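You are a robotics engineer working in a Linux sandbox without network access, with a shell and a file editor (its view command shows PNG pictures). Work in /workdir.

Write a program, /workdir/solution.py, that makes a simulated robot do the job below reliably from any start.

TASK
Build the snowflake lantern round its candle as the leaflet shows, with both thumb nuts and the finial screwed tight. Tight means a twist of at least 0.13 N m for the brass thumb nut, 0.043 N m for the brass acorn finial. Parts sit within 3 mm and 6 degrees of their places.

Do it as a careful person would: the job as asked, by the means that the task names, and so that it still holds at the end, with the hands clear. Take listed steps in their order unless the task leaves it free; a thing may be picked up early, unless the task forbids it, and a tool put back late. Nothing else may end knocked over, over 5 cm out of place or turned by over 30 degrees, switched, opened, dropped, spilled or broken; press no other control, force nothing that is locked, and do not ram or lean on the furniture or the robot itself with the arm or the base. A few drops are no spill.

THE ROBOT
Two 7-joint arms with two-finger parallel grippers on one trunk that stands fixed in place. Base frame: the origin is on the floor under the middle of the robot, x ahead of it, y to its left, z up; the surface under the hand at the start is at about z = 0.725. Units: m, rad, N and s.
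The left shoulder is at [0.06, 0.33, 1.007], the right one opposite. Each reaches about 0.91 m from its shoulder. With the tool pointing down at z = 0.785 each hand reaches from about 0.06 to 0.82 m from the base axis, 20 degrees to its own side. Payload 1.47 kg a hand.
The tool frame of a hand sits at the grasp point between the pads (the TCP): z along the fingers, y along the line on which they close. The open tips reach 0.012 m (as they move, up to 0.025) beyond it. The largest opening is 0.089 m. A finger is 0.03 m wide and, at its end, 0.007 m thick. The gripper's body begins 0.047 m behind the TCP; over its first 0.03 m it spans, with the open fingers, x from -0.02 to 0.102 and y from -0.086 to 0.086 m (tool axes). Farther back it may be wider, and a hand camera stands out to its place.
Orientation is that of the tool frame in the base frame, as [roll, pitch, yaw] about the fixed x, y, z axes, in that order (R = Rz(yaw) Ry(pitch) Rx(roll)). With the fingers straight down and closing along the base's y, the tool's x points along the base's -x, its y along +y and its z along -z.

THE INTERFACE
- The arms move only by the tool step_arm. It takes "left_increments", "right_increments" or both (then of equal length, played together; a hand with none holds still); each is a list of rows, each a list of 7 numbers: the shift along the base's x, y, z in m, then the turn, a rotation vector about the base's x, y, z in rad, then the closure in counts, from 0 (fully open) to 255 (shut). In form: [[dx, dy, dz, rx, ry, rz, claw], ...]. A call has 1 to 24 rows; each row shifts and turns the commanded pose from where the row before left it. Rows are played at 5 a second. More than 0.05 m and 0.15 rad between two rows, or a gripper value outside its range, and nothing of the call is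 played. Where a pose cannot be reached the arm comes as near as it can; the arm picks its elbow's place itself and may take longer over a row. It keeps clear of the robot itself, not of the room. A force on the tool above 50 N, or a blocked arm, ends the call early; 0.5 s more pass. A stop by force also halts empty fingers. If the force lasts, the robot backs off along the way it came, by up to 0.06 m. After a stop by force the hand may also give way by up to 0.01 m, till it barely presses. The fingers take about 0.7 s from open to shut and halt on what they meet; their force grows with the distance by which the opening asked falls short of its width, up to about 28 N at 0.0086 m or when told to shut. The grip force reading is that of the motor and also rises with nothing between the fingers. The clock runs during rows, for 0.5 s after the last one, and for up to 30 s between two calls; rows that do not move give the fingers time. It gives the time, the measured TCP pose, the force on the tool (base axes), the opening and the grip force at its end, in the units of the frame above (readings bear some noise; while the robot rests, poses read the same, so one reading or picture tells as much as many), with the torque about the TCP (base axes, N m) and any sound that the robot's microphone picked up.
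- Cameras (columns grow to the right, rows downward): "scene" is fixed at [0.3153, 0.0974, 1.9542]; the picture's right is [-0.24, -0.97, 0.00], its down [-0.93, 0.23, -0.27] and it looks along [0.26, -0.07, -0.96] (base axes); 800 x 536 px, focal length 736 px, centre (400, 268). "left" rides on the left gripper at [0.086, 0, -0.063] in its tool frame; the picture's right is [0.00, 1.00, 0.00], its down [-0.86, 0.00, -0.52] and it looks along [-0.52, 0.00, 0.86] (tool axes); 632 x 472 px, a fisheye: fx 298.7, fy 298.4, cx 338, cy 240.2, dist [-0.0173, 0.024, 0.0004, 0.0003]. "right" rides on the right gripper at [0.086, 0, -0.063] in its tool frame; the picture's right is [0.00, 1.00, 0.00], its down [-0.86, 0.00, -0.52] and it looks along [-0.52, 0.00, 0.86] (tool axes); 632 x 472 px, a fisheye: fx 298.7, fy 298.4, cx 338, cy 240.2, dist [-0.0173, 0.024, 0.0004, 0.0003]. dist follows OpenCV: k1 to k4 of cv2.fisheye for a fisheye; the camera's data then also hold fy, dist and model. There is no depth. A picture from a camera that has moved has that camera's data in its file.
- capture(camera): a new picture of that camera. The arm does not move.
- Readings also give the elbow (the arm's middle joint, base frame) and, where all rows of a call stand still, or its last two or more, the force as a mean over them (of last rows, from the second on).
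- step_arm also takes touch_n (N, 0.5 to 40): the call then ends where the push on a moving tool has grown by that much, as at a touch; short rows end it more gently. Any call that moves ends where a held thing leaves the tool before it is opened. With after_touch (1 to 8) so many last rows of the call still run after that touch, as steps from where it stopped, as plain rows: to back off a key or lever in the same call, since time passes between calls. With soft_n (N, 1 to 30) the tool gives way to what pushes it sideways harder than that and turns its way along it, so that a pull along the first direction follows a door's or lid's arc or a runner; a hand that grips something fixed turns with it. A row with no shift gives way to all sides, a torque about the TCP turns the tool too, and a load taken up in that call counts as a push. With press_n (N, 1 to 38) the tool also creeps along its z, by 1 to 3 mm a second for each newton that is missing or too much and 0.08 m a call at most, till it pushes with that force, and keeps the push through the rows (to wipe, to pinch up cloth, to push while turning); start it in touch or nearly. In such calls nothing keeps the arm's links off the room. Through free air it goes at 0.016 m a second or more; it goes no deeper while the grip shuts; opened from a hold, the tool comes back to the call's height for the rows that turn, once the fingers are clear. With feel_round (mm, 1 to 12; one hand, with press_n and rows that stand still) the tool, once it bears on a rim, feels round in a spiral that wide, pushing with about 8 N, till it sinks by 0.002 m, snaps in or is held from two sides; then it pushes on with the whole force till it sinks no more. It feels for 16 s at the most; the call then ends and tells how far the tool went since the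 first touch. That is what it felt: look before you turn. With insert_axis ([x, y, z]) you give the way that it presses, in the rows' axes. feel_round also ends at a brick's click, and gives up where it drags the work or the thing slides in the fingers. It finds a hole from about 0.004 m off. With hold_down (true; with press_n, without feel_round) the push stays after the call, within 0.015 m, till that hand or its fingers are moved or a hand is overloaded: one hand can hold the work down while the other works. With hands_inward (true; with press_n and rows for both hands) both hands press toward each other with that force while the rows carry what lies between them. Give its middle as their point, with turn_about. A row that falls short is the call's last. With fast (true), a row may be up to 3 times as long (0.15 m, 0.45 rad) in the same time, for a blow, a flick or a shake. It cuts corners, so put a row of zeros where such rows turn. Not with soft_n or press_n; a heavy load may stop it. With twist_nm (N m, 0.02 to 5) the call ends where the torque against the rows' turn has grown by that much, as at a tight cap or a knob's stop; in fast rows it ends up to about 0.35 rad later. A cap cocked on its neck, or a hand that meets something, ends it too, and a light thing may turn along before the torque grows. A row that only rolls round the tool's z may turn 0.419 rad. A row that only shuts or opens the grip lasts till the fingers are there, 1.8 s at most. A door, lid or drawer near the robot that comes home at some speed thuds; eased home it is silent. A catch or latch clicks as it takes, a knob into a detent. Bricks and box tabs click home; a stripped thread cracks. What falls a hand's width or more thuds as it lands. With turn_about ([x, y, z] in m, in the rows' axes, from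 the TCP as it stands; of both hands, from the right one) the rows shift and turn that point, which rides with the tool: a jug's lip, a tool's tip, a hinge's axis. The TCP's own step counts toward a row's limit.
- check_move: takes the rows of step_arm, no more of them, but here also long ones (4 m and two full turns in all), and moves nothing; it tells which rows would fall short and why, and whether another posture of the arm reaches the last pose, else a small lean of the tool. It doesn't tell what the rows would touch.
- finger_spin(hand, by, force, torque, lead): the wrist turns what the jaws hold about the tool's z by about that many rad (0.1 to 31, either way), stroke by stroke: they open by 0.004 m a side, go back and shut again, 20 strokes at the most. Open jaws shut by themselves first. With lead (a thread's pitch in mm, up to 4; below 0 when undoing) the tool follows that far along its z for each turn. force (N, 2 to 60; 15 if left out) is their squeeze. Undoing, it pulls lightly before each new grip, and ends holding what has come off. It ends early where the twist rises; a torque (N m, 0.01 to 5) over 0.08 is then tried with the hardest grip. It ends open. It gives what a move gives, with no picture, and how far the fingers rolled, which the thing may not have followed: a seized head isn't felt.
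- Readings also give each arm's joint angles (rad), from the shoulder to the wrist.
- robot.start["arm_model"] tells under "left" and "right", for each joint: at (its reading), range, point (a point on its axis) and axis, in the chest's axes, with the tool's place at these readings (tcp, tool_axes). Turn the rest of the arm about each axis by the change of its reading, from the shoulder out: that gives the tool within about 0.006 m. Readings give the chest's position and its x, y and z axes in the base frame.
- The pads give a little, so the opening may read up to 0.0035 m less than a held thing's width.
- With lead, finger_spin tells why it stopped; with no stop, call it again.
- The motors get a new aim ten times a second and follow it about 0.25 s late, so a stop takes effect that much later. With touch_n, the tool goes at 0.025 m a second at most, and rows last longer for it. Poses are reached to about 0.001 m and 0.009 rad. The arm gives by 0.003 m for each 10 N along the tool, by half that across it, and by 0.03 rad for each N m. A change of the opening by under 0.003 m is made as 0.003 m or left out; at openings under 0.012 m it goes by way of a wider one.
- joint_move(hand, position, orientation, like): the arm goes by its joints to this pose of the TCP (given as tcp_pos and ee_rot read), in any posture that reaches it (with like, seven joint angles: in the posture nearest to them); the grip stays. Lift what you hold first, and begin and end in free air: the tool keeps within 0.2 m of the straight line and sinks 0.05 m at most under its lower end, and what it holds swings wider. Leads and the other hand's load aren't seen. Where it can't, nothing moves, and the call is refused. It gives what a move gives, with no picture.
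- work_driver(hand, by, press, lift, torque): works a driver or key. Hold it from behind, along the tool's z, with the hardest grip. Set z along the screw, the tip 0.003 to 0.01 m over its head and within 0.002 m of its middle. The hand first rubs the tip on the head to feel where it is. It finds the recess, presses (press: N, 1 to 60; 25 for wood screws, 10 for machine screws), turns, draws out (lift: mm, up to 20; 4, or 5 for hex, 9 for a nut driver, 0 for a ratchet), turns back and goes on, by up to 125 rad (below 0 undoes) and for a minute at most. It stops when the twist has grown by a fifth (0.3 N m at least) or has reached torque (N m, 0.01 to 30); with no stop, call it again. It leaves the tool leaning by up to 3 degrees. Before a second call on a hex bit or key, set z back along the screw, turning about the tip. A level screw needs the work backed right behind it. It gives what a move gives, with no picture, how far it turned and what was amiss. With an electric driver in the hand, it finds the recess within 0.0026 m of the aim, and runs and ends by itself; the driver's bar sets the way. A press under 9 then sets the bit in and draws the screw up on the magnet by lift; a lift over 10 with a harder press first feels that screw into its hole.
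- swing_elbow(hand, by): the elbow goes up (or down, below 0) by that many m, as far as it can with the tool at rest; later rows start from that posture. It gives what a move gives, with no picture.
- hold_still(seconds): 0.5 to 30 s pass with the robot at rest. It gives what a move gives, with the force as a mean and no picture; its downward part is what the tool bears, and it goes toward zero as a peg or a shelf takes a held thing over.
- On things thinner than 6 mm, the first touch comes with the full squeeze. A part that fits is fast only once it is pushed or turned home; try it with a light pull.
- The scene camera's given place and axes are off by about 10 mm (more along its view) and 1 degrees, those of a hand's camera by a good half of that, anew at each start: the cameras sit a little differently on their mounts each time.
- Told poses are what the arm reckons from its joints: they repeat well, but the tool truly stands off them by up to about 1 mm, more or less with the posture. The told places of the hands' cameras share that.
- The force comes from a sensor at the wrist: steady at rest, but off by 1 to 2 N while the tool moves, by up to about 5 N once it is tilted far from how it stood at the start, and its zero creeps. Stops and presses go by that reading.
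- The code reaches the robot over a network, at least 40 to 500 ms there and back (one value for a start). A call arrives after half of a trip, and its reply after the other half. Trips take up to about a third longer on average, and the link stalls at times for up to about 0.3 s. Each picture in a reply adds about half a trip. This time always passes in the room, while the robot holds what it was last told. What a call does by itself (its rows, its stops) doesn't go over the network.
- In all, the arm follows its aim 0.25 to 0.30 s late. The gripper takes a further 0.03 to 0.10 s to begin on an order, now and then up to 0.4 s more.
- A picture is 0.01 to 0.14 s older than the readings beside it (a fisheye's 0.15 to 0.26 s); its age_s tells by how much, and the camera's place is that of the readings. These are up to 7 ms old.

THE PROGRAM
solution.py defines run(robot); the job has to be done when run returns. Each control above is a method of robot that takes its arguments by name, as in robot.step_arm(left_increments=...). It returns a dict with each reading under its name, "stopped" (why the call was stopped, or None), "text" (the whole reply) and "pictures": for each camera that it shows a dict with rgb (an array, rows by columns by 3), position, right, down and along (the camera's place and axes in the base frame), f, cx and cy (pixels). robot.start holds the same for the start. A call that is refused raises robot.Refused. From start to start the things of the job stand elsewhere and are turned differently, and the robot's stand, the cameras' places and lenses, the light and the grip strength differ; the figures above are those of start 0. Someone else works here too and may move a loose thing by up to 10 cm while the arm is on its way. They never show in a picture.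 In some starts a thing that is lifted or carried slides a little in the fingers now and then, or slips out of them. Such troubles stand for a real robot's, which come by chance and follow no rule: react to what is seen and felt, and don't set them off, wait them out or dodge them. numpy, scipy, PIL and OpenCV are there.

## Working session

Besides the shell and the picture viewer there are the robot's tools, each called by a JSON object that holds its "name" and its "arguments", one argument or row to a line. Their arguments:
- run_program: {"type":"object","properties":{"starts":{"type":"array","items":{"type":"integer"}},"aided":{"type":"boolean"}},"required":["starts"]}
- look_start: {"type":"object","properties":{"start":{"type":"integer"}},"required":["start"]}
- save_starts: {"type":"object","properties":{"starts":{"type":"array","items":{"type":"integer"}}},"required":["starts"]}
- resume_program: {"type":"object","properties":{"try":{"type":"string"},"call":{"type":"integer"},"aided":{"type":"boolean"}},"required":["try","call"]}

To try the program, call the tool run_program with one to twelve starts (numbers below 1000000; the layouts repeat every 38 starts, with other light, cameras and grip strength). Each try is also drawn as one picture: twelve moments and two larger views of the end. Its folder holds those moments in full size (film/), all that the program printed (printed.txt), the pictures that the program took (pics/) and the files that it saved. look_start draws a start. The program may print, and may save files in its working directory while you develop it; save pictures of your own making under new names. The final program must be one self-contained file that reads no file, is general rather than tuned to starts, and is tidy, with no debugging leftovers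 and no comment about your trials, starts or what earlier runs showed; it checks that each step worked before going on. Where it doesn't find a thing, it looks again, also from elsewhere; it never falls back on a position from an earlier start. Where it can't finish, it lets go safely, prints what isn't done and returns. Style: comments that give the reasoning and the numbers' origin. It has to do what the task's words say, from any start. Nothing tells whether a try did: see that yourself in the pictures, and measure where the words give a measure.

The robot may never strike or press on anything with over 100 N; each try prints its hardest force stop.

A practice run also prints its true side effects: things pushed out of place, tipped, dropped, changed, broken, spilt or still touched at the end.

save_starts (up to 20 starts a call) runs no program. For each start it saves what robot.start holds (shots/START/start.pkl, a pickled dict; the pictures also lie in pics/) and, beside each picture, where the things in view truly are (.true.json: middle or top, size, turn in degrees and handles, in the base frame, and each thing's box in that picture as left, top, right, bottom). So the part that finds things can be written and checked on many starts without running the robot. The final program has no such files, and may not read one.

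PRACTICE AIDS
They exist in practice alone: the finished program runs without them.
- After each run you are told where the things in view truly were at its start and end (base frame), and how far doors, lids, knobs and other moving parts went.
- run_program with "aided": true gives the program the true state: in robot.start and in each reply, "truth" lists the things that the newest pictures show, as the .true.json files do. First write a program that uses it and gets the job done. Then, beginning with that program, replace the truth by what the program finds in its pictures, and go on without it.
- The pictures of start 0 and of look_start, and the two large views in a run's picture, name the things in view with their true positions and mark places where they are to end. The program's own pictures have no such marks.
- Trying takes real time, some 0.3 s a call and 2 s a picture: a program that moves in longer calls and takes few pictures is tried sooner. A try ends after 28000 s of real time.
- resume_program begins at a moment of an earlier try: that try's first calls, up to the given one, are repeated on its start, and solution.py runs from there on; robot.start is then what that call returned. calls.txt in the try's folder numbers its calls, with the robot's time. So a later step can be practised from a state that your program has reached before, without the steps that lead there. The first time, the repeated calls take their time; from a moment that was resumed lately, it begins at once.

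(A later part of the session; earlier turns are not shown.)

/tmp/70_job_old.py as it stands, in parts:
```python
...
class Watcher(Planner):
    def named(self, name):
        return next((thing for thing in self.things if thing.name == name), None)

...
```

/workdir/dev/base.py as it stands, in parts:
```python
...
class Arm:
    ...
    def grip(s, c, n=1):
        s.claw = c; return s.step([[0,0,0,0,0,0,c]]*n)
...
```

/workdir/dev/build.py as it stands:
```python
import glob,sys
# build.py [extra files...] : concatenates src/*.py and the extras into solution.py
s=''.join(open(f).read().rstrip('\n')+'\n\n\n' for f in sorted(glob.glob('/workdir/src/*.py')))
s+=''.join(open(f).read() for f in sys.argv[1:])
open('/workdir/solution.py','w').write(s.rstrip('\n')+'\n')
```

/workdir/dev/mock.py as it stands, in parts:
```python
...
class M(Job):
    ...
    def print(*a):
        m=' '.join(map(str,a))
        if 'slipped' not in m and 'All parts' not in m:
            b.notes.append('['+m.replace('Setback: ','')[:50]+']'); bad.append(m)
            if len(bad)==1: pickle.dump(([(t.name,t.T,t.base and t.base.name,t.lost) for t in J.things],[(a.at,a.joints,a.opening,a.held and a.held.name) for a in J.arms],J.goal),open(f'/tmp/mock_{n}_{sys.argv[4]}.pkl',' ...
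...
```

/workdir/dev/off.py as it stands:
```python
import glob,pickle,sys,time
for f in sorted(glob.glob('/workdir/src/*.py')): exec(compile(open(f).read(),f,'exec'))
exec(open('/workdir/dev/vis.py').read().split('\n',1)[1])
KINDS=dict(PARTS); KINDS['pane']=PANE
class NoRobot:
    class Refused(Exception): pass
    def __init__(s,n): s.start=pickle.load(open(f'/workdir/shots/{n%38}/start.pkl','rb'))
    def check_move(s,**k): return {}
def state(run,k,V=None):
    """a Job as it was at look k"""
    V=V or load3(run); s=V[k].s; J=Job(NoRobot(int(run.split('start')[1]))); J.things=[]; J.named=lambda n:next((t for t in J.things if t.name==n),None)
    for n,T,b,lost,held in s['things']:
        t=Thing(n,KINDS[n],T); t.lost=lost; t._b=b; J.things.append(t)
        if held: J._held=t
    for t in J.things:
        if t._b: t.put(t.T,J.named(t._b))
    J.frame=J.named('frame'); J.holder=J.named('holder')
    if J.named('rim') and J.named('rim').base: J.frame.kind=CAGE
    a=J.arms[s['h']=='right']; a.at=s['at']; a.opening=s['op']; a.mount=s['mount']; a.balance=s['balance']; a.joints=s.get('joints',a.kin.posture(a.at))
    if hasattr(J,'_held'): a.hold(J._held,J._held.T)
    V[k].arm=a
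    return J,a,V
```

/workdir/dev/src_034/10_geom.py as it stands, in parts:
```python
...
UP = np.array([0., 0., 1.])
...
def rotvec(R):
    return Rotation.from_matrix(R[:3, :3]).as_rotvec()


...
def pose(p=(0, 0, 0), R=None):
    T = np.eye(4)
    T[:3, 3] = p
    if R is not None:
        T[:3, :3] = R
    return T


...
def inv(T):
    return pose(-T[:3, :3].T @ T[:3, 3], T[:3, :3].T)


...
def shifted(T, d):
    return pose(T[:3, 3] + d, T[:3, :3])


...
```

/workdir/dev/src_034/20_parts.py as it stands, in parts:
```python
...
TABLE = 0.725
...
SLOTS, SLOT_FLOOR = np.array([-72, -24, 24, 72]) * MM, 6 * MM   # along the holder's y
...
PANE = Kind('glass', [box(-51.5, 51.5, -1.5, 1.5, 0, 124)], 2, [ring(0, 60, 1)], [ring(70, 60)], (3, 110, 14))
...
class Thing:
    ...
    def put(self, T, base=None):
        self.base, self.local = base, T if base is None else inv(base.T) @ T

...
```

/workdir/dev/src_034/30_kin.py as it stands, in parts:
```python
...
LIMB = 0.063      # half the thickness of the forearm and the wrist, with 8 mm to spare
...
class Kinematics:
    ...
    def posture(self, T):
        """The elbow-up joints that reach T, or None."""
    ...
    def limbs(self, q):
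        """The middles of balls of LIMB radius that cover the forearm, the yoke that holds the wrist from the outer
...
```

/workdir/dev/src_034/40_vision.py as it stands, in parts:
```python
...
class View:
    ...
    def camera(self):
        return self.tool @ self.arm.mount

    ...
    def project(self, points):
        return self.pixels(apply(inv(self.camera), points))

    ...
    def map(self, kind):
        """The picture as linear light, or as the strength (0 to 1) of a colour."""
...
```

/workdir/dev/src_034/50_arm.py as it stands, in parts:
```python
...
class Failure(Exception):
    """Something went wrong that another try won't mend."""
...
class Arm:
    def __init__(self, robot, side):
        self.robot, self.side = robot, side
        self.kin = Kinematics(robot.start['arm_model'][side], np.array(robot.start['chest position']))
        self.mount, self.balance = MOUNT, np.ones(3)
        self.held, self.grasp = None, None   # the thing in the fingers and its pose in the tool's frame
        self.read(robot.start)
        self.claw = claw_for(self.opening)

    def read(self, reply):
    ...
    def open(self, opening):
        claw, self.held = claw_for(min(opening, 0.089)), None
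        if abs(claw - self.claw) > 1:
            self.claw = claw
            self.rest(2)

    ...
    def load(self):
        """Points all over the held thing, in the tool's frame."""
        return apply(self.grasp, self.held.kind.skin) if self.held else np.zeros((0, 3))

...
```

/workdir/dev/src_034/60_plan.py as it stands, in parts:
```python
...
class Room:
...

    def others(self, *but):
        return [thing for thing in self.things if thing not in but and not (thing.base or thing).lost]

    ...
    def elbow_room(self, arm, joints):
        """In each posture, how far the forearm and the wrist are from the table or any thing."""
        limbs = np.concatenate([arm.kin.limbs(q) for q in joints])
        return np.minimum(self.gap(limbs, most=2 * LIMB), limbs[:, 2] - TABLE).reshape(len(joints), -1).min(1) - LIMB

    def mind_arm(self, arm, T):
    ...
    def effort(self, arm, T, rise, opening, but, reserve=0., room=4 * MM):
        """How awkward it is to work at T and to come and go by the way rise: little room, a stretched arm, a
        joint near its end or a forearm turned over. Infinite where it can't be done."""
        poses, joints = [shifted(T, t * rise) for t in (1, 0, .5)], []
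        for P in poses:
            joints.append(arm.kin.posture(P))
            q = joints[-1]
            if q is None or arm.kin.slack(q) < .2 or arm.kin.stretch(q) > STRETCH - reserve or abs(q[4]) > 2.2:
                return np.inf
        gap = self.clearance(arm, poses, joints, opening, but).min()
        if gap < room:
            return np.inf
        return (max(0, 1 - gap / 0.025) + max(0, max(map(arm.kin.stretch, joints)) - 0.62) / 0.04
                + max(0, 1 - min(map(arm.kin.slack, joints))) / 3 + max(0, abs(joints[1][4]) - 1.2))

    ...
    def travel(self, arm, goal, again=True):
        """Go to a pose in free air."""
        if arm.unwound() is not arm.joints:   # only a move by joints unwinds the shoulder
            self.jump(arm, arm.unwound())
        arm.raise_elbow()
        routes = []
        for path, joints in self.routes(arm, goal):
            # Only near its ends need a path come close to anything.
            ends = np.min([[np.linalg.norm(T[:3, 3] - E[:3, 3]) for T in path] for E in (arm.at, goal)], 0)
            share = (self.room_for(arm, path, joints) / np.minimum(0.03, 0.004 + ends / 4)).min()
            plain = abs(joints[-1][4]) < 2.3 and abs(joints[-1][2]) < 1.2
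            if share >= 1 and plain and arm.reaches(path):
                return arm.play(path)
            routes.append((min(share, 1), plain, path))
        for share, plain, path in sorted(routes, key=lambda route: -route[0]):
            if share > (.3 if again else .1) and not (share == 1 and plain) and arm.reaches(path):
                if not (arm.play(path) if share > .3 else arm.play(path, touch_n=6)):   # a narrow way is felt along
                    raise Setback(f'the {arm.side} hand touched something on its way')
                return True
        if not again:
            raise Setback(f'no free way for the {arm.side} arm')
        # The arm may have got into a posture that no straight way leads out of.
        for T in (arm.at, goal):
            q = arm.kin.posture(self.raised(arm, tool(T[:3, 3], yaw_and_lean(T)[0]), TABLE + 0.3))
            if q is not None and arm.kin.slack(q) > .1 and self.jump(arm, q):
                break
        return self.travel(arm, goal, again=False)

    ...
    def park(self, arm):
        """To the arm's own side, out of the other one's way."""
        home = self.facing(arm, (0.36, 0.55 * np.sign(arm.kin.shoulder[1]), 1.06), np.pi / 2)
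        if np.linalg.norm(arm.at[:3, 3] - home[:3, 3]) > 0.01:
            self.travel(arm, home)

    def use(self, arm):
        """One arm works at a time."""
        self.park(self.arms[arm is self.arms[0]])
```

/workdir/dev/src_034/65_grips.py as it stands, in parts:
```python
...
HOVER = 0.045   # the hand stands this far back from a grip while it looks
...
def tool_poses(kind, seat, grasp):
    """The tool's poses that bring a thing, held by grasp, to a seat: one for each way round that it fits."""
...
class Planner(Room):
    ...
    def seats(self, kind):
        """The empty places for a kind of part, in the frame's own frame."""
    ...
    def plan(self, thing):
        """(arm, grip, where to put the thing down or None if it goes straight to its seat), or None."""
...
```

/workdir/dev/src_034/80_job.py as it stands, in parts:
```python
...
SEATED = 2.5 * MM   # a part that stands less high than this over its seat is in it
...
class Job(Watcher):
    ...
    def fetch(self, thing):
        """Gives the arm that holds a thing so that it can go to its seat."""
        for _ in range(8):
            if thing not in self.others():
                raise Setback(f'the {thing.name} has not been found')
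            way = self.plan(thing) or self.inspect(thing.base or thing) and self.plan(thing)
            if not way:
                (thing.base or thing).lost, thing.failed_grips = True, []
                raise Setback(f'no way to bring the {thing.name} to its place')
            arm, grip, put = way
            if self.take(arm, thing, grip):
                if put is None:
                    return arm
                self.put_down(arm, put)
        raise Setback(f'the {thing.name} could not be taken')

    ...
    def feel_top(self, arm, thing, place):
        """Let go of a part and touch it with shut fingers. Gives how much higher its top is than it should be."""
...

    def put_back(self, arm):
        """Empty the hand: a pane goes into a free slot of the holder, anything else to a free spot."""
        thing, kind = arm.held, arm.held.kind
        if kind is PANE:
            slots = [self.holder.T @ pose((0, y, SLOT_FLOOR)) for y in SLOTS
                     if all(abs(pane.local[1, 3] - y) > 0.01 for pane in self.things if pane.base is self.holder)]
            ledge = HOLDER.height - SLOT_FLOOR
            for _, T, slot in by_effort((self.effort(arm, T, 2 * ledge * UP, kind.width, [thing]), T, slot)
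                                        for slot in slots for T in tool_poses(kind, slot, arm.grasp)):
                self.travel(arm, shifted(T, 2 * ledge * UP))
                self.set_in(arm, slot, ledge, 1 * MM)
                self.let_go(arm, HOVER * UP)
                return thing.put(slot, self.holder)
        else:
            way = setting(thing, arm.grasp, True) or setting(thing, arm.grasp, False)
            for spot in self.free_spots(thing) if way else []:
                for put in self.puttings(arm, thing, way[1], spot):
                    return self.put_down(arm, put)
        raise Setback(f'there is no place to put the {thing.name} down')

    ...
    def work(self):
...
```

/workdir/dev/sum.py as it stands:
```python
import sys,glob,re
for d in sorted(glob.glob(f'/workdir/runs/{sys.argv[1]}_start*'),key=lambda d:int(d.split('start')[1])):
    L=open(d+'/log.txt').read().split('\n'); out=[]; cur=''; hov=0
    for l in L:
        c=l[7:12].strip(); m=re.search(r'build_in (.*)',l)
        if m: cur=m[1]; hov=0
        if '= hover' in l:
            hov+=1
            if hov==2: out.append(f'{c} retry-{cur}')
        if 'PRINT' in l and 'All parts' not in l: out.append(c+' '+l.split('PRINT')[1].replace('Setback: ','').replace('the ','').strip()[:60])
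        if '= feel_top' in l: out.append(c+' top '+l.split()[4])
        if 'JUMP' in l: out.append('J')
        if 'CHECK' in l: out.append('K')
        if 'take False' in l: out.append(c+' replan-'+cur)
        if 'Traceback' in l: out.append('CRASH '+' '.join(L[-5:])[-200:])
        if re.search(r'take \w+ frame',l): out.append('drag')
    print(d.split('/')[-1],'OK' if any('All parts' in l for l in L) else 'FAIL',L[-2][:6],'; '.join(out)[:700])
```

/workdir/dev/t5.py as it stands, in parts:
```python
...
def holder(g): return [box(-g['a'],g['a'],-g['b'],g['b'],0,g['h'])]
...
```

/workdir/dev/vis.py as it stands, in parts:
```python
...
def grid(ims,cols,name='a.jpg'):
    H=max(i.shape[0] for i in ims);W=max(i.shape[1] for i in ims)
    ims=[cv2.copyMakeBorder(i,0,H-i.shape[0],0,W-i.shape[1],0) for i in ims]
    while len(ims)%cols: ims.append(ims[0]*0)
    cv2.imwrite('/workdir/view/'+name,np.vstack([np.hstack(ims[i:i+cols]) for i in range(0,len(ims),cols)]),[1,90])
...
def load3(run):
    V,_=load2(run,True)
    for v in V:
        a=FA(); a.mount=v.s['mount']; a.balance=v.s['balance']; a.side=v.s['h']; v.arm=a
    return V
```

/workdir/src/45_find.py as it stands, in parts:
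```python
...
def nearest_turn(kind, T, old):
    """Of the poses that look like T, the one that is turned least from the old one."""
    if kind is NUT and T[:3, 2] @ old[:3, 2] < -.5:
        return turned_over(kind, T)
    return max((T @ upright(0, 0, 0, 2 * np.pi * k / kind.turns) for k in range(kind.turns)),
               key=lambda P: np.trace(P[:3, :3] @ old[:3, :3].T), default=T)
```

View /workdir/runs/036_start119/film.png

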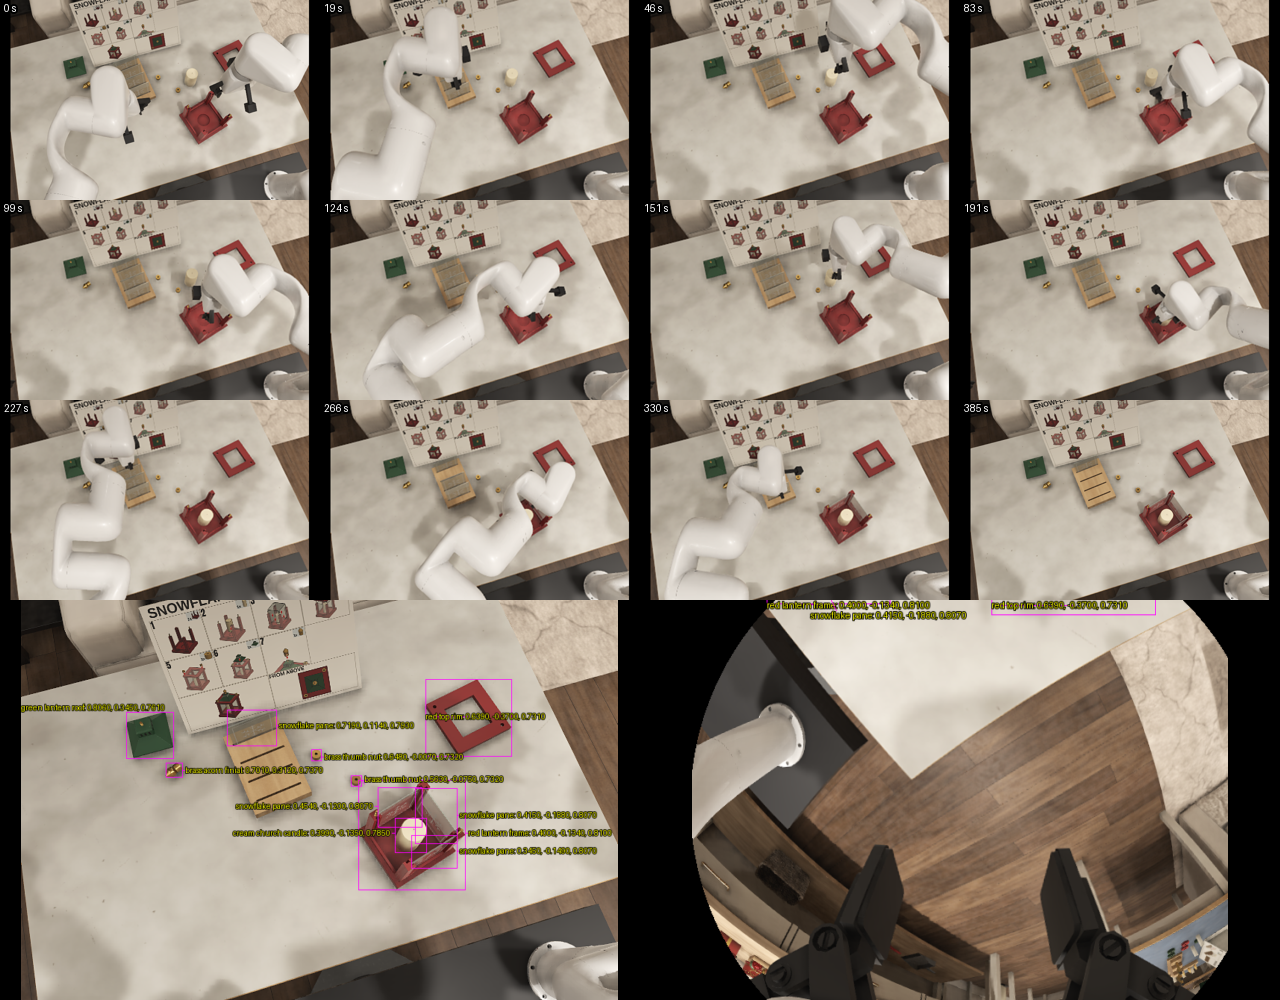

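```bash
cd /workdir && grep -h -B1 "feel_top" runs/0[23]*/log.txt | grep -E "= lower.*foot|feel_top left|feel_top right" | grep -B1 -E "^.{14} *feel_top" | grep -o "foot [0-9.]*" | awk '{printf "%.1f ", ($2-0.745)*1000}'; echo; grep -h "see_in_hand" runs/0[23]*/log.txt | grep -o "err \[[^]]*\]" | awk -F'[ ,\\]]+' '{v=$4+0; if (v>4||v<-4) printf "%s ", v}'; echo; grep -c "take .* pane" runs/0[23]*/log.txt | awk -F: '{s+=$2} END{print s}'; grep -h -B1 "slipped out" runs/0[23]*/log.txt | grep -o "STOP.*" | cut -c1-120
```

```text
6.7 6.7 4.0 7.3 6.0 3.6 4.8 4.0 6.3 20.5 3.4 4.0 3.8 5.3 19.3 6.4 2.7 6.2 
10.5 10.3 10.3 10.5 10.5 9.9 10.3 9.7 9.9 9.9 10.6 10.5 9.8 9.9 10 9.7 10.1 10.6 13.6 13.6 16.7 17.4 16.8 16.3 16.8 -5 -5.4 -4.7 -4.5 -4.7 -4.6 -4.4 -4.6 -6 -4.9 -5.7 -7.6 -5.2 -5.5 -5 7.1 7.7 7.4 7.1 6.5 6.6 7.2 7.3 6.7 7.4 6.8 7.2 6.8 6.9 6.4 6.6 6.8 7.6 6.3 6.9 -5.1 6.7 6.6 -5.6 -5.1 -5.9 -6.7 6.1 5.6 5.4 5.7 5.3 6.4 6.1 6.3 6.3 5.7 5.6 -5.8 -5.2 -5.9 4.2 5.1 5 -5.5 -5.2 -5.5 -5.5 -4.6 -4.7 -4.9 -5.6 -5.5 -4.8 -5.2 -5.2 -4.5 6.6 6.2 20 20.5 20.7 -4.8 -5.5 -5.9 -4.7 -4.4 -5.1 -5.5 -6.7 -5.3 -5.6 5.8 19.7 -6 -4.9 -5.5 -5.2 -4.9 -6.2 -4.9 -5.8 -5.8 -4.8 -5.4 6.7 -5.9 6.7 -5 -5 
193
STOP in row 9 (right hand): the held thing left the tool; the comma [0.7034, -0.2625, 0.9665] [0.1, -1.0, 0.7] [0.15, 0.
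STOP in row 5 (right hand): the held thing left the tool; the comma [0.7135, -0.305, 0.7848] [0.9, -0.7, 0.3] [0.11, 0.1
STOP in row 13 (right hand): the held thing left the tool; the comm [0.6622, -0.0318, 0.9803] [0.5, -1.1, 0.2] [0.18, 0.
STOP in row 5 (right hand): the held thing left the tool; the comma [0.6598, -0.1909, 0.9825] [0.0, 0.1, 0.4] [-0.01, 0.
STOP in row 5 (right hand): the held thing left the tool; the comma [0.3657, 0.062, 0.9745] [0.7, 0.5, 0.1] [-0.09, 0.11
STOP in row 16 (right hand): the held thing left the tool; the comm [0.431, -0.0198, 0.9048] [-0.1, -0.4, 0.2] [0.05, -0
STOP in row 6 (right hand): the held thing left the tool; the comma [0.6111, -0.3383, 0.9603] [0.4, -0.1, 0.1] [0.01, 0.
STOP in row 5 (right hand): the held thing left the tool; the comma [0.7037, -0.0754, 0.7865] [0.1, -0.2, -0.1] [0.01, -
STOP in row 5 (right hand): the held thing left the tool; the comma [0.7424, -0.0503, 0.7853] [-0.4, 0.0, -0.5] [0.0, -0
STOP in row 5 (right hand): the held thing left the tool; the comma [0.6135, -0.291, 0.784] [0.4, -0.1, -0.3] [0.01, 0.0
STOP in row 5 (right hand): the held thing left the tool; the comma [0.7057, -0.2485, 0.7857] [0.7, 0.2, -0.9] [-0.04, 0
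STOP in row 20 (right hand): the held thing left the tool; the comm [0.4445, -0.0875, 0.9795] [-0.6, 0.3, 0.4] [-0.05, -
STOP in row 5 (left hand): the held thing left the tool; the comman [0.4002, -0.2463, 0.7843] [0.0, 0.0, 0.0] [-0.01, 0.
STOP in row 6 (left hand): the held thing left the tool; the comman [0.4359, -0.1979, 0.9602] [0.2, -0.2, 0.2] [0.04, 0.
STOP in row 24 (left hand): the held thing left the tool; the comma [0.3878, -0.0093, 0.9621] [0.5, -0.7, -0.2] [0.11, 0
STOP in row 6 (right hand): the held thing left the tool; the comma [0.7095, -0.0757, 0.7982] [0.1, 0.0, 0.1] [0.0, 0.03
STOP in row 9 (left hand): the held thing left the tool; the comman [0.4454, 0.0016, 0.9629] [0.2, -0.4, 0.6] [0.05, 0.0
STOP in row 5 (right hand): the held thing left the tool; the comma [0.5565, -0.3436, 1.0151] [0.4, 0.0, 0.4] [0.0, 0.07
STOP in row 6 (left hand): the held thing left the tool; the comman [0.6827, 0.1914, 0.835] [-0.3, -0.1, -0.4] [0.01, -0
STOP in row 10 (right hand): the held thing left the tool; the comm [0.6654, -0.2681, 0.963] [-0.4, -0.2, 0.3] [0.04, -0
STOP in row 7 (left hand): the held thing left the tool; the comman [0.5857, 0.3591, 0.9984] [0.5, 0.2, 0.9] [-0.05, 0.0
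STOP in row 5 (left hand): the held thing left the tool; the comman [0.4254, 0.4945, 0.8295] [-0.1, -0.3, -0.7] [0.05, -
STOP in row 5 (left hand): the held thing left the tool; the comman [0.7222, 0.1146, 0.8894] [0.2, -0.6, -0.2] [0.11, 0.
```

```bash
cd /workdir && cat > dev/t36.py <<'E'
exec(open('/workdir/dev/off.py').read())
run='036_start110'; V=load3(run)
J,a,V=state(run,56,V); f=J.named('finial')
w=J.plan(f); arm,grip,put=w
print(arm.side,grip[:3,3],put[:3,3],put[:3,2])
for T in (put,shifted(put,-HOVER*put[:3,2])):
    q=arm.kin.posture(T); L=arm.kin.limbs(q); print(q.round(2)); print(L.round(3)); print(np.linalg.norm((L-J.arms[0].kin.shoulder)[:,:2],axis=1).round(3))
print(J.arms[0].kin.shoulder, J.arms[0].kin.points.round(3))
# all poses really visited
import glob
out=[]
for r in glob.glob('/workdir/runs/03[26]_*'):
    f=open(r+'/shots.pkl','rb'); R=NoRobot(int(r.split('start')[1])); K={s:Arm(R,s).kin for s in('left','right')}
    while True:
        try: s=pickle.load(f)
        except EOFError: break
        L=K[s['h']].limbs(s['joints']); o='left' if s['h']=='right' else 'right'
        out.append((np.linalg.norm((L-K[o].shoulder)[:,:2],axis=1).min(),np.linalg.norm((L[3:]-K[s['h']].shoulder)[:,:2],axis=1).min(),L[3:,0].min()))
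out=np.array(out); print(np.sort(out,0)[:10].round(3))
E
python dev/t36.py; grep -m3 CHECK runs/036_start110/log.txt | cut -c1-400; grep -h CHECK runs/03[2-6]*/log.txt | grep -v 110 | grep -o "(row [0-9]*: [a-z' ]*" | sed 's/row [0-9]*//' | sort | uniq -c
```

```text
right [0.38824763 0.14878785 0.75636525] [0.35539613 0.14930965 0.75610995] [ 0.78645276 -0.45405872 -0.41871557]
[ 1.39  0.97  0.    1.49 -1.04  1.44  2.49]
[[0.126 0.022 1.146]
 [0.132 0.059 1.1  ]
 [0.139 0.097 1.054]
 [0.167 0.151 1.03 ]
 [0.19  0.202 0.998]
 [0.197 0.243 0.947]
 [0.16  0.209 0.914]
 [0.163 0.261 0.859]]
[0.315 0.28  0.247 0.209 0.182 0.163 0.157 0.124]
[ 1.46  0.97  0.    1.42 -0.99  1.51  2.46]
[[0.1   0.025 1.151]
 [0.105 0.065 1.108]
 [0.11  0.106 1.064]
 [0.135 0.162 1.043]
 [0.156 0.217 1.014]
 [0.161 0.261 0.966]
 [0.124 0.228 0.932]
 [0.127 0.281 0.878]]
[0.308 0.269 0.23  0.184 0.148 0.122 0.12  0.083]
[0.06   0.3301 1.007 ] [[0.06  0.33  1.007]
 [0.06  0.33  1.007]
 [0.013 0.269 1.29 ]
 [0.05  0.304 1.303]
 [0.301 0.548 1.337]
 [0.301 0.548 1.337]
 [0.355 0.601 1.24 ]]
[[0.112 0.156 0.094]
 [0.149 0.176 0.113]
 [0.172 0.177 0.124]
 [0.175 0.183 0.136]
 [0.182 0.192 0.15 ]
 [0.182 0.192 0.152]
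 [0.188 0.193 0.153]
 [0.208 0.193 0.158]
 [0.217 0.193 0.169]
 [0.219 0.193 0.172]]
1060.5 c447    CHECK right hand would fall short: row 21, 22, 23 (row 21: the arm would meet the robot's body; short by 0.002 m and 0.052 rad; no clear posture reaches the last pose from here; it does with the tool turned by [0.017, 0.192, -0.175] rad about the base axes)
1060.5 c448    CHECK right hand would fall short: row 15, 16 (row 15: the arm would meet the other arm; short by 0.02 m and 0.087 rad; no clear posture reaches the last pose from here; it does with the tool turned by [0.017, 0.192, -0.175] rad about the base axes)
1060.5 c449    CHECK right hand would fall short: row 15, 16 (row 15: the arm would meet the other arm; short by 0.021 m and 0.087 rad; no clear posture reaches the last pose from here; it does with the tool turned by [0.017, 0.192, -0.175] rad about the base axes)
    337 (: the arm would meet the other arm
      1 (: the arm would meet the robot's body
```

```bash
cd /workdir && python - <<'E'
p='src/60_plan.py'; s=open(p).read()
s=s.replace('''        """In each posture, how far the forearm and the wrist are from the table or any thing."""
        limbs = np.concatenate([arm.kin.limbs(q) for q in joints])
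        return np.minimum(self.gap(limbs, most=2 * LIMB), limbs[:, 2] - TABLE).reshape(len(joints), -1).min(1) - LIMB
''','''        """In each posture, how far the forearm and the wrist are from the table, any thing, or the column of the
        other arm (some 0.15 m thick)."""
        limbs = np.concatenate([arm.kin.limbs(q) for q in joints])
        column = np.linalg.norm((limbs - self.partner(arm).kin.shoulder)[:, :2], axis=1) - 0.075
        gap = np.min([self.gap(limbs, most=2 * LIMB), limbs[:, 2] - TABLE, column], axis=0)
        return gap.reshape(len(joints), -1).min(1) - LIMB
''')
s=s.replace('''    def others(self, *but):''','''    def partner(self, arm):
        return self.arms[arm is self.arms[0]]

    def others(self, *but):''')
s=s.replace("        self.park(self.arms[arm is self.arms[0]])","        self.park(self.partner(arm))")
s=s.replace('''        poses, joints = [shifted(T, t * rise) for t in (1, 0, .5)], []
''','''        poses, joints = [shifted(T, t * rise) for t in (1, 0, .5)], []
        if any(np.linalg.norm((P - poses[0])[:3, 3]) < 0.05 and np.linalg.norm(rotvec(inv(P) @ T)) < .3
               for P in arm.barred):
            return np.inf
''')
s=s.replace('''        if not again:
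            raise Setback''','''        if not again:
            arm.barred.append(goal)
            raise Setback''')
open(p,'w').write(s)
p='src/50_arm.py'; s=open(p).read()
s=s.replace('''        self.read(robot.start)
        self.claw''','''        self.barred = []   # poses to which it has found no way; plans keep off them
        self.read(robot.start)
        self.claw''')
open(p,'w').write(s)
p='src/80_job.py'; s=open(p).read()
s=s.replace('''                (thing.base or thing).lost, thing.failed_grips = True, []
''','''                (thing.base or thing).lost, thing.failed_grips = True, []
                for arm in self.arms:
                    arm.barred = []
''')
s=s.replace('''            slots = [self.holder.T @ pose((0, y, SLOT_FLOOR)) for y in SLOTS
                     if all(abs(pane.local[1, 3] - y) > 0.01 for pane in self.things if pane.base is self.holder)]
            ledge''','''            ledge''')
s=s.replace("for slot in slots for T in tool_poses(kind, slot, arm.grasp)):","for slot in self.free_slots() for T in tool_poses(kind, slot, arm.grasp)):")
s=s.replace('''    def put_back(self, arm):''','''    def free_slots(self):
        return [self.holder.T @ pose((0, y, SLOT_FLOOR)) for y in SLOTS
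                if all(abs(pane.local[1, 3] - y) > 0.01 for pane in self.things if pane.base is self.holder)]

    def put_back(self, arm):''')
open(p,'w').write(s)
E
grep -n "def recover" -A16 src/80_job.py
```

```text
280:    def recover(self, for_good=False):
281-        """After a setback: draw the hands back, and put down what they hold so that it can be taken anew.
282-        A pane is kept, since its slot is harder to hit than its seat."""
283-        for arm in self.arms:
284-            if arm.held is self.frame:
285-                arm.lower(5 * MM)
286-                arm.held, self.frame.lost = None, True
287-            if not arm.held and arm.claw == 255:
288-                arm.open(arm.opening + 0.014)
289-            self.back_away(arm)
290-            if arm.held and (for_good or arm.held.kind is not PANE):
291-                self.use(arm)
292-                self.put_back(arm)
293-
294-    def work(self):
295-        if any(thing.lost for thing in self.loose()):
296-            self.survey()
```

```bash
cd /workdir && python - <<'E'
p='src/80_job.py'; s=open(p).read()
s=s.replace('''    def recover(self, for_good=False):''','''    def feel_for(self, pane):
        """A pane is too clear to be looked for. But one that slips out over its slot or its seat falls into that,
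        and its top can be felt there."""
        arm = min(self.arms, key=lambda arm: np.linalg.norm(arm.at[:3, 3] - pane.middle))
        places = [(slot, self.holder) for slot in self.free_slots()]
        for place, base in places + [(self.frame.T @ seat, self.frame) for seat in self.seats(PANE)]:
            if np.linalg.norm((place - pane.T)[:2, 3]) < 0.02:
                place = nearest_turn(PANE, place, pane.T)
                self.travel(arm, shifted(place @ inv(arm.grasp), 0.05 * UP))
                if abs(self.feel_top(arm, pane, place)) < SEATED:
                    pane.lost = pane.fell = False
                    return pane.put(place, base)
        raise Failure('a pane has fallen over, and is too wide to be picked up flat')

    def recover(self, for_good=False):''')
s=s.replace('''    def work(self):
''','''    def work(self):
        for thing in self.things:
            if thing.kind is PANE and thing.fell:
                self.feel_for(thing)
''')
open(p,'w').write(s)
E
python dev/build.py dev/trace.py; sed -n '/c335 /,/c385 /p' runs/036_start117/log.txt | grep -v " look " | cut -c1-170; grep "enter.*nut" runs/036_start117/log.txt | head -5 | cut -c1-170
```

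```text
  52.4 c29    = enter True nut <0.4755 -0.0168 0.7250 y0.0 t0.0> ttilt 0 err [-0.5, -1.8, 0.1] yaw -29.0 cpu 4
  52.4 c29    = enter False other nut <0.0000 0.0000 0.0000 y0.0 t0.0> ttilt 0 err [-381.0, 100.0, -724.9] yaw 2.0 cpu 4
 121.9 c56    = enter False other nut <0.0000 0.0000 0.0000 y0.0 t0.0> ttilt 0 err [-381.0, 100.0, -724.9] yaw 2.0 cpu 6
 164.2 c80    = enter False other nut <0.0000 0.0000 0.0000 y0.0 t0.0> ttilt 0 err [-381.0, 100.0, -724.9] yaw 2.0 cpu 6
 817.9 c369   = enter True other nut <0.3815 -0.1004 0.7250 y0.0 t0.0> ttilt 0 err [0.5, -0.4, 0.1] yaw 2.0 cpu 4
```

{"name": "run_program", "arguments": {
  "starts": [110,119],
  "aided": true
}}

```text
start 110: the program ran to its end; ended at 1288 s after 522 calls; force stops 0; side effects: none; picture: runs/037_start110/film.png
truly, at the start (base frame, m): red lantern frame middle [0.711, -0.073, 0.81], turned 5.0 degrees; cream church candle middle [0.793, -0.252, 0.772], turned 175.0 degrees; snowflake pane middle [0.557, 0.123, 0.793], turned -89.0 degrees; snowflake pane middle [0.605, 0.123, 0.793], turned -89.0 degrees; snowflake pane middle [0.648, 0.124, 0.793], turned -89.0 degrees; snowflake pane middle [0.696, 0.125, 0.793], turned -89.0 degrees; red top rim middle [0.57, -0.273, 0.731], turned -1.0 degrees; green lantern roof middle [0.673, 0.295, 0.761], turned -171.0 degrees; brass thumb nut middle [0.542, -0.065, 0.732], turned 103.0 degrees; brass thumb nut middle [0.744, -0.193, 0.732], turned 169.0 degrees; brass acorn finial middle [0.766, 0.206, 0.737], turned 151.0 degrees; pane holder middle [0.627, 0.124, 0.739], turned -89.0 degrees
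truly, at the end (base frame, m): red lantern frame middle [0.46, -0.072, 0.81], turned 5.0 degrees; snowflake pane middle [0.455, -0.016, 0.807], turned -175.0 degrees; red top rim middle [0.46, -0.071, 0.877], turned 5.0 degrees; green lantern roof middle [0.46, -0.071, 0.911], turned -174.0 degrees; brass thumb nut middle [0.409, -0.133, 0.89], turned -172.0 degrees; brass thumb nut middle [0.511, -0.011, 0.89], turned -9.0 degrees; brass acorn finial middle [0.46, -0.071, 0.955], turned -51.0 degrees

start 119: the program ran to its end; ended at 1219 s after 469 calls; force stops 0; side effects: none; picture: runs/037_start119/film.png
truly, at the start (base frame, m): red lantern frame middle [0.4, -0.135, 0.81], turned 15.0 degrees; cream church candle middle [0.588, -0.139, 0.772], turned 9.0 degrees; snowflake pane middle [0.582, 0.098, 0.793], turned -83.0 degrees; snowflake pane middle [0.629, 0.104, 0.793], turned -83.0 degrees; snowflake pane middle [0.673, 0.109, 0.793], turned -83.0 degrees; snowflake pane middle [0.72, 0.115, 0.793], turned -83.0 degrees; red top rim middle [0.639, -0.37, 0.731], turned 11.0 degrees; green lantern roof middle [0.806, 0.345, 0.761], turned 90.0 degrees; brass thumb nut middle [0.648, -0.007, 0.732], turned 149.0 degrees; brass thumb nut middle [0.563, -0.075, 0.732], turned -125.0 degrees; brass acorn finial middle [0.701, 0.312, 0.737], turned -62.0 degrees; pane holder middle [0.651, 0.106, 0.739], turned -83.0 degrees
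truly, at the end (base frame, m): red lantern frame middle [0.393, -0.141, 0.81], turned 13.0 degrees; cream church candle middle [0.392, -0.142, 0.785], turned 117.0 degrees; snowflake pane middle [0.381, -0.087, 0.807], turned -167.0 degrees; snowflake pane middle [0.338, -0.153, 0.807], turned -77.0 degrees; snowflake pane middle [0.406, -0.196, 0.807], turned -167.0 degrees; red top rim middle [0.394, -0.141, 0.877], turned 13.0 degrees; green lantern roof middle [0.394, -0.141, 0.911], turned 14.0 degrees; brass thumb nut middle [0.351, -0.208, 0.89], turned 48.0 degrees; brass thumb nut middle [0.435, -0.074, 0.89], turned 131.0 degrees; brass acorn finial middle [0.394, -0.141, 0.955], turned -132.0 degrees
```

```bash
cd /workdir && python dev/sum.py 037; sed -n '/build_in finial/,$p' runs/037_start110/log.txt | grep -E "take|put_down|PRINT|JUMP" | cut -c1-150; grep -E "= see .* frame|build_in" runs/037_start119/log.txt | cut -c1-150 | head -40
```

```text
037_start110 OK 1288.0 drag; c328 retry-rim
037_start119 OK 1219.2 c103 retry-candle; c217 top -0.0003; c279 left arm fell short of its path
1022.8 c436   take left finial <0.7657 0.2115 0.7564 y-28.9 t17.2>
1043.7 c451   = take True op 0.0228 
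1043.7 c451   put_down left <0.3916 0.1367 0.7564 y91.1 t17.2>
1059.1 c459   take right finial <0.3912 0.1492 0.7564 y91.5 t17.2>
1087.8 c478   = take True op 0.0228 
1087.8 c478   put_down right <0.3529 0.1400 0.7561 y0.0 t65.2>
1103.4 c486   take right finial <0.3715 0.1399 0.7627 y-63.6 t0.0>
1120.7 c498   = take True op 0.0223 
1288.0 c522  PRINT All parts are in.
 126.8 c68   build_in candle
 167.1 c91     = see 0.0010 frame <0.3996 -0.1343 0.7250 y15.3 t0.0> ttilt 0 err [-0.4, 0.7, -12.0] yaw 0.3 
 194.5 c107  build_in pane
 222.1 c124    = see 0.0010 frame <0.3992 -0.1348 0.7250 y15.5 t0.0> ttilt 0 err [-0.8, 0.2, -12.0] yaw 0.5 
 250.2 c137  build_in pane
 278.9 c154    = see 0.0007 frame <0.3998 -0.1348 0.7250 y15.5 t0.0> ttilt 0 err [-0.2, 0.2, -12.0] yaw 0.5 
 302.1 c163  build_in pane
 320.6 c177    = see 0.0013 frame <0.3994 -0.1340 0.7250 y15.3 t0.0> ttilt 0 err [-0.6, 1.0, -12.0] yaw 0.3 
 348.6 c190  build_in pane
 368.5 c205    = see 0.0009 frame <0.4001 -0.1345 0.7250 y15.2 t0.0> ttilt 0 err [0.1, -0.5, -12.0] yaw 0.2 
 400.2 c218  build_in rim
 436.1 c240    = see 0.0008 frame <0.3998 -0.1340 0.7250 y15.1 t0.0> ttilt 0 err [-0.2, 0.0, -12.0] yaw 0.1 
 455.9 c255  build_in other nut
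 486.5 c273    = see 0.0009 frame <0.3996 -0.1333 0.7250 y14.9 t0.0> ttilt 0 err [-0.4, 0.7, -6.0] yaw -0.1 
 686.3 c307  build_in nut
 711.1 c325    = see 0.0140 frame <0.3932 -0.1426 0.7250 y13.4 t0.0> ttilt 0 err [0.2, -0.6, -6.0] yaw 0.4 
 712.7 c328    = see 0.0005 frame <0.3933 -0.1428 0.7250 y13.2 t0.0> ttilt 0 err [0.3, -0.8, -6.0] yaw 0.2 
 885.8 c353  build_in roof
 948.6 c392    = see 0.0027 frame <0.3936 -0.1408 0.7250 y12.8 t0.0> ttilt 0 err [0.6, 0.2, -6.0] yaw -0.2 
 963.7 c402  build_in finial
1033.1 c444    = see 0.0007 frame <0.3934 -0.1409 0.7250 y13.0 t0.0> ttilt 0 err [0.4, 0.1, -6.0] yaw 0.0 
```

```bash
cd /workdir && cat > dev/t37.py <<'E'
exec(open('/workdir/dev/off.py').read())
run='036_start117'; V=load3(run)
ims=[]
for k in range(18):
    v=V[k]; im=v.raw[...,::-1].copy(); uv=v.project(np.array([.381,-.1,.732])); cv2.circle(im,(int(uv[0]),int(uv[1])),20,(0,255,0),1); cv2.putText(im,str(k),(10,30),0,1,(0,255,255),2)
    ims.append(cv2.resize(im,None,fx=.5,fy=.5,interpolation=cv2.INTER_AREA))
grid(ims,6)
E
python dev/t37.py
```

```text
(no output)
```

View /workdir/view/a.jpg

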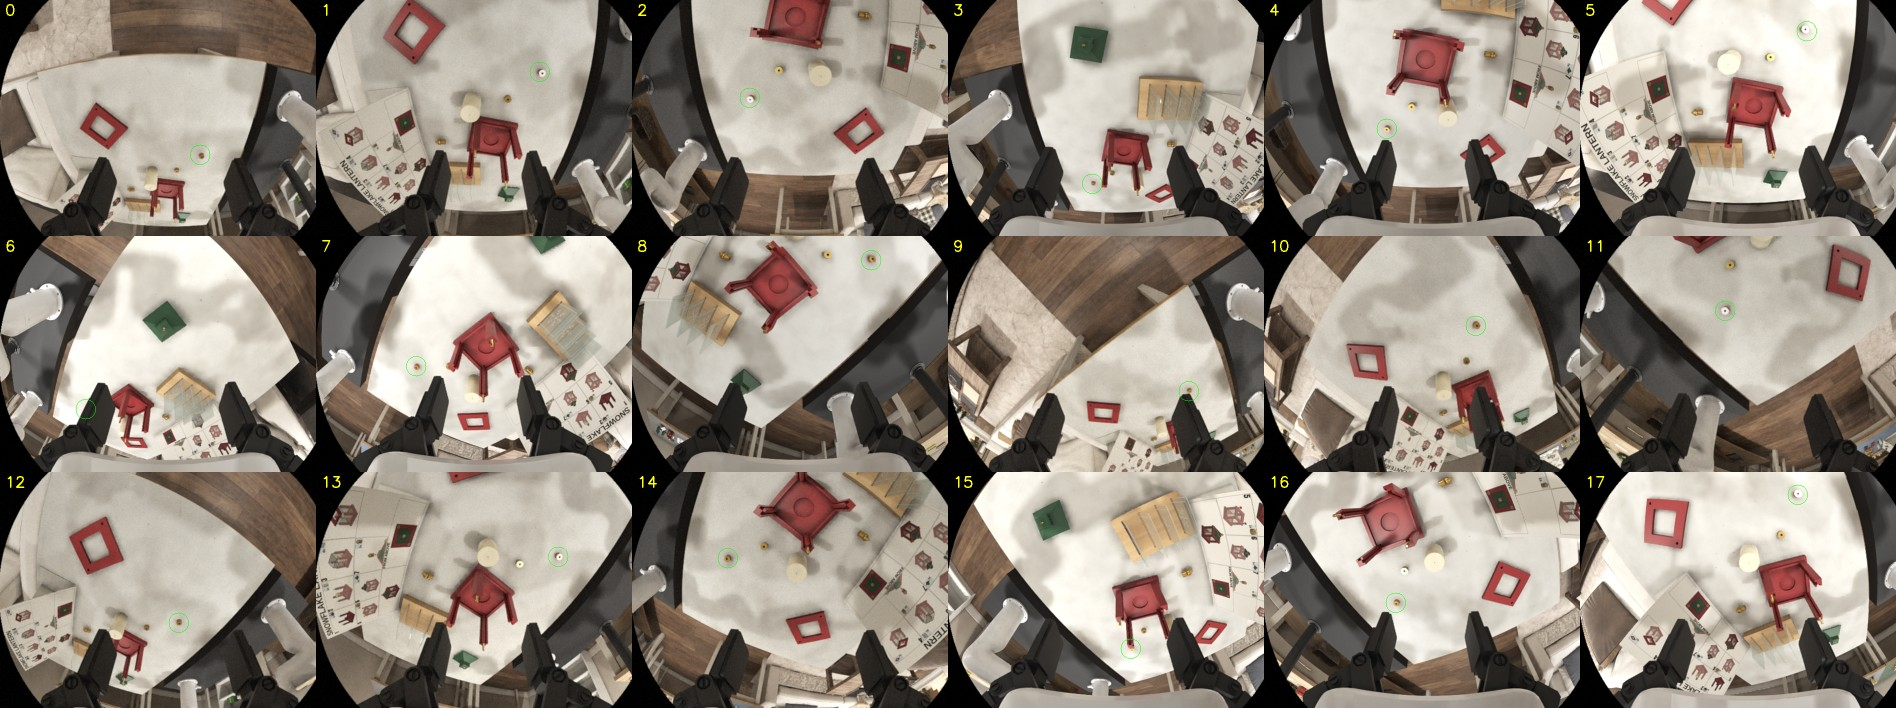

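```bash
cd /workdir && cat > dev/t37.py <<'E'
exec(open('/workdir/dev/off.py').read())
run='036_start117'; V=load3(run)
ims=[];maps=[]
for k in (1,2,5,11,13,14,16,17,10,8):
    v=V[k]; u,w=v.project(np.array([.381,-.1,.732])).astype(int); 
    c=lambda im:cv2.resize(cv2.copyMakeBorder(im,30,30,30,30,0)[w:w+60,u:u+60],None,fx=3,fy=3,interpolation=cv2.INTER_NEAREST)
    ims.append(c(v.raw[...,::-1].copy())); maps.append(c(cv2.cvtColor((v.map('brass')*255).astype('u1'),cv2.COLOR_GRAY2BGR)))
    print(k,np.linalg.norm(v.camera[:3,3]-[.381,-.1,.732]).round(3),v.raw[w-3,u+4],v.raw[w+20,u+20])
grid(ims+maps,10)
E
python dev/t37.py; sed -n '/c273 /,/c307 /p' runs/037_start119/log.txt | cut -c1-260
```

```text
1 0.448 [210 203 194] [198 193 180]
2 0.471 [131 107  72] [205 200 187]
5 0.442 [255 255 252] [251 245 235]
11 0.425 [233 231 225] [207 202 190]
13 0.479 [255 255 238] [210 204 190]
14 0.485 [108  82  43] [212 208 195]
16 0.525 [132 102  51] [231 227 218]
17 0.441 [255 255 253] [244 239 228]
10 0.449 [148 114  61] [212 207 195]
8 0.466 [65 44  9] [214 211 202]
 486.5 c273    look 36 left <0.3600 -0.2026 0.9371 y-165.0 t0.1>
 486.5 c273    = see_in_hand None grasp [-0.1, -0.1, 28.0] tilt 0.1  ttilt 0 err [0.0, 0.3, 0.2] yaw 31.0 
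 486.5 c273    = see 0.0009 frame <0.3996 -0.1333 0.7250 y14.9 t0.0> ttilt 0 err [-0.4, 0.7, -6.0] yaw -0.1 
 486.5 c273   = bring <-0.0560 -0.0560 0.1580 y0.0 t0.0>  
 486.5 c273   set_on_stud left <-0.0560 -0.0560 0.1580 y0.0 t0.0>
 489.4 c275    = hover True <0.3600 -0.2020 0.9261 y-164.9 t0.1> 
 491.6 c276     STOP in row 8 (left hand): the force on the tool changed by as much [0.3602, -0.2025, 0.9214] [0.7, -1.0, -0.8] [-0.04, -0.03, 0.01] {}
 491.6 c276    = lower True (0.0150)<0.3602 -0.2025 0.9214 y-165.5 t0.2>[ 0.7 -1.  -0.8] foot 0.8934 
 501.9 c277    STOP  [0.3506, -0.2083, 0.9169] [2.9, 4.8, 5.1] [0.1, -0.03, -0.01] {'the left tool went since the first touch': [-0.0089, -0.0057, -0.0001]}
 504.1 c278   screw
 505.1 c279  PRINT Setback: the left arm fell short of its path
 505.1 c279  recover
 506.4 c280  screw
 506.4 c280   park right
 507.5 c281   swing_elbow {'hand': 'left', 'by': 0.02}
 578.2 c292   SPIN {'hand': 'left', 'by': 31, 'lead': 1.0, 'torque': 0.2} {'stopped': None, 'time_s': 578.2, 'fingers rolled': 16.93, 'strokes': 6} [0.3549, -0.2059, 0.9146] [0.03, -0.01, -0.01]
 644.7 c299   SPIN {'hand': 'left', 'by': 28.07, 'lead': 1.0, 'torque': 0.2} {'stopped': None, 'time_s': 644.7, 'fingers rolled': 16.406, 'strokes': 6} [0.3552, -0.2079, 0.9116] [0.06, -0.01, -0.01]
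 684.8 c306   SPIN {'hand': 'left', 'by': 11.664000000000001, 'lead': 1.0, 'torque': 0.2} {'stopped': 'the twist at the wrist rose to the torque asked for', 'time_s': 684.8, 'fingers rolled': 4.555, 'strokes': 4} [0.3512, -0.2096, 0.9126] [0.05, -0.01, 0.0]
 686.3 c307  build_in nut
```

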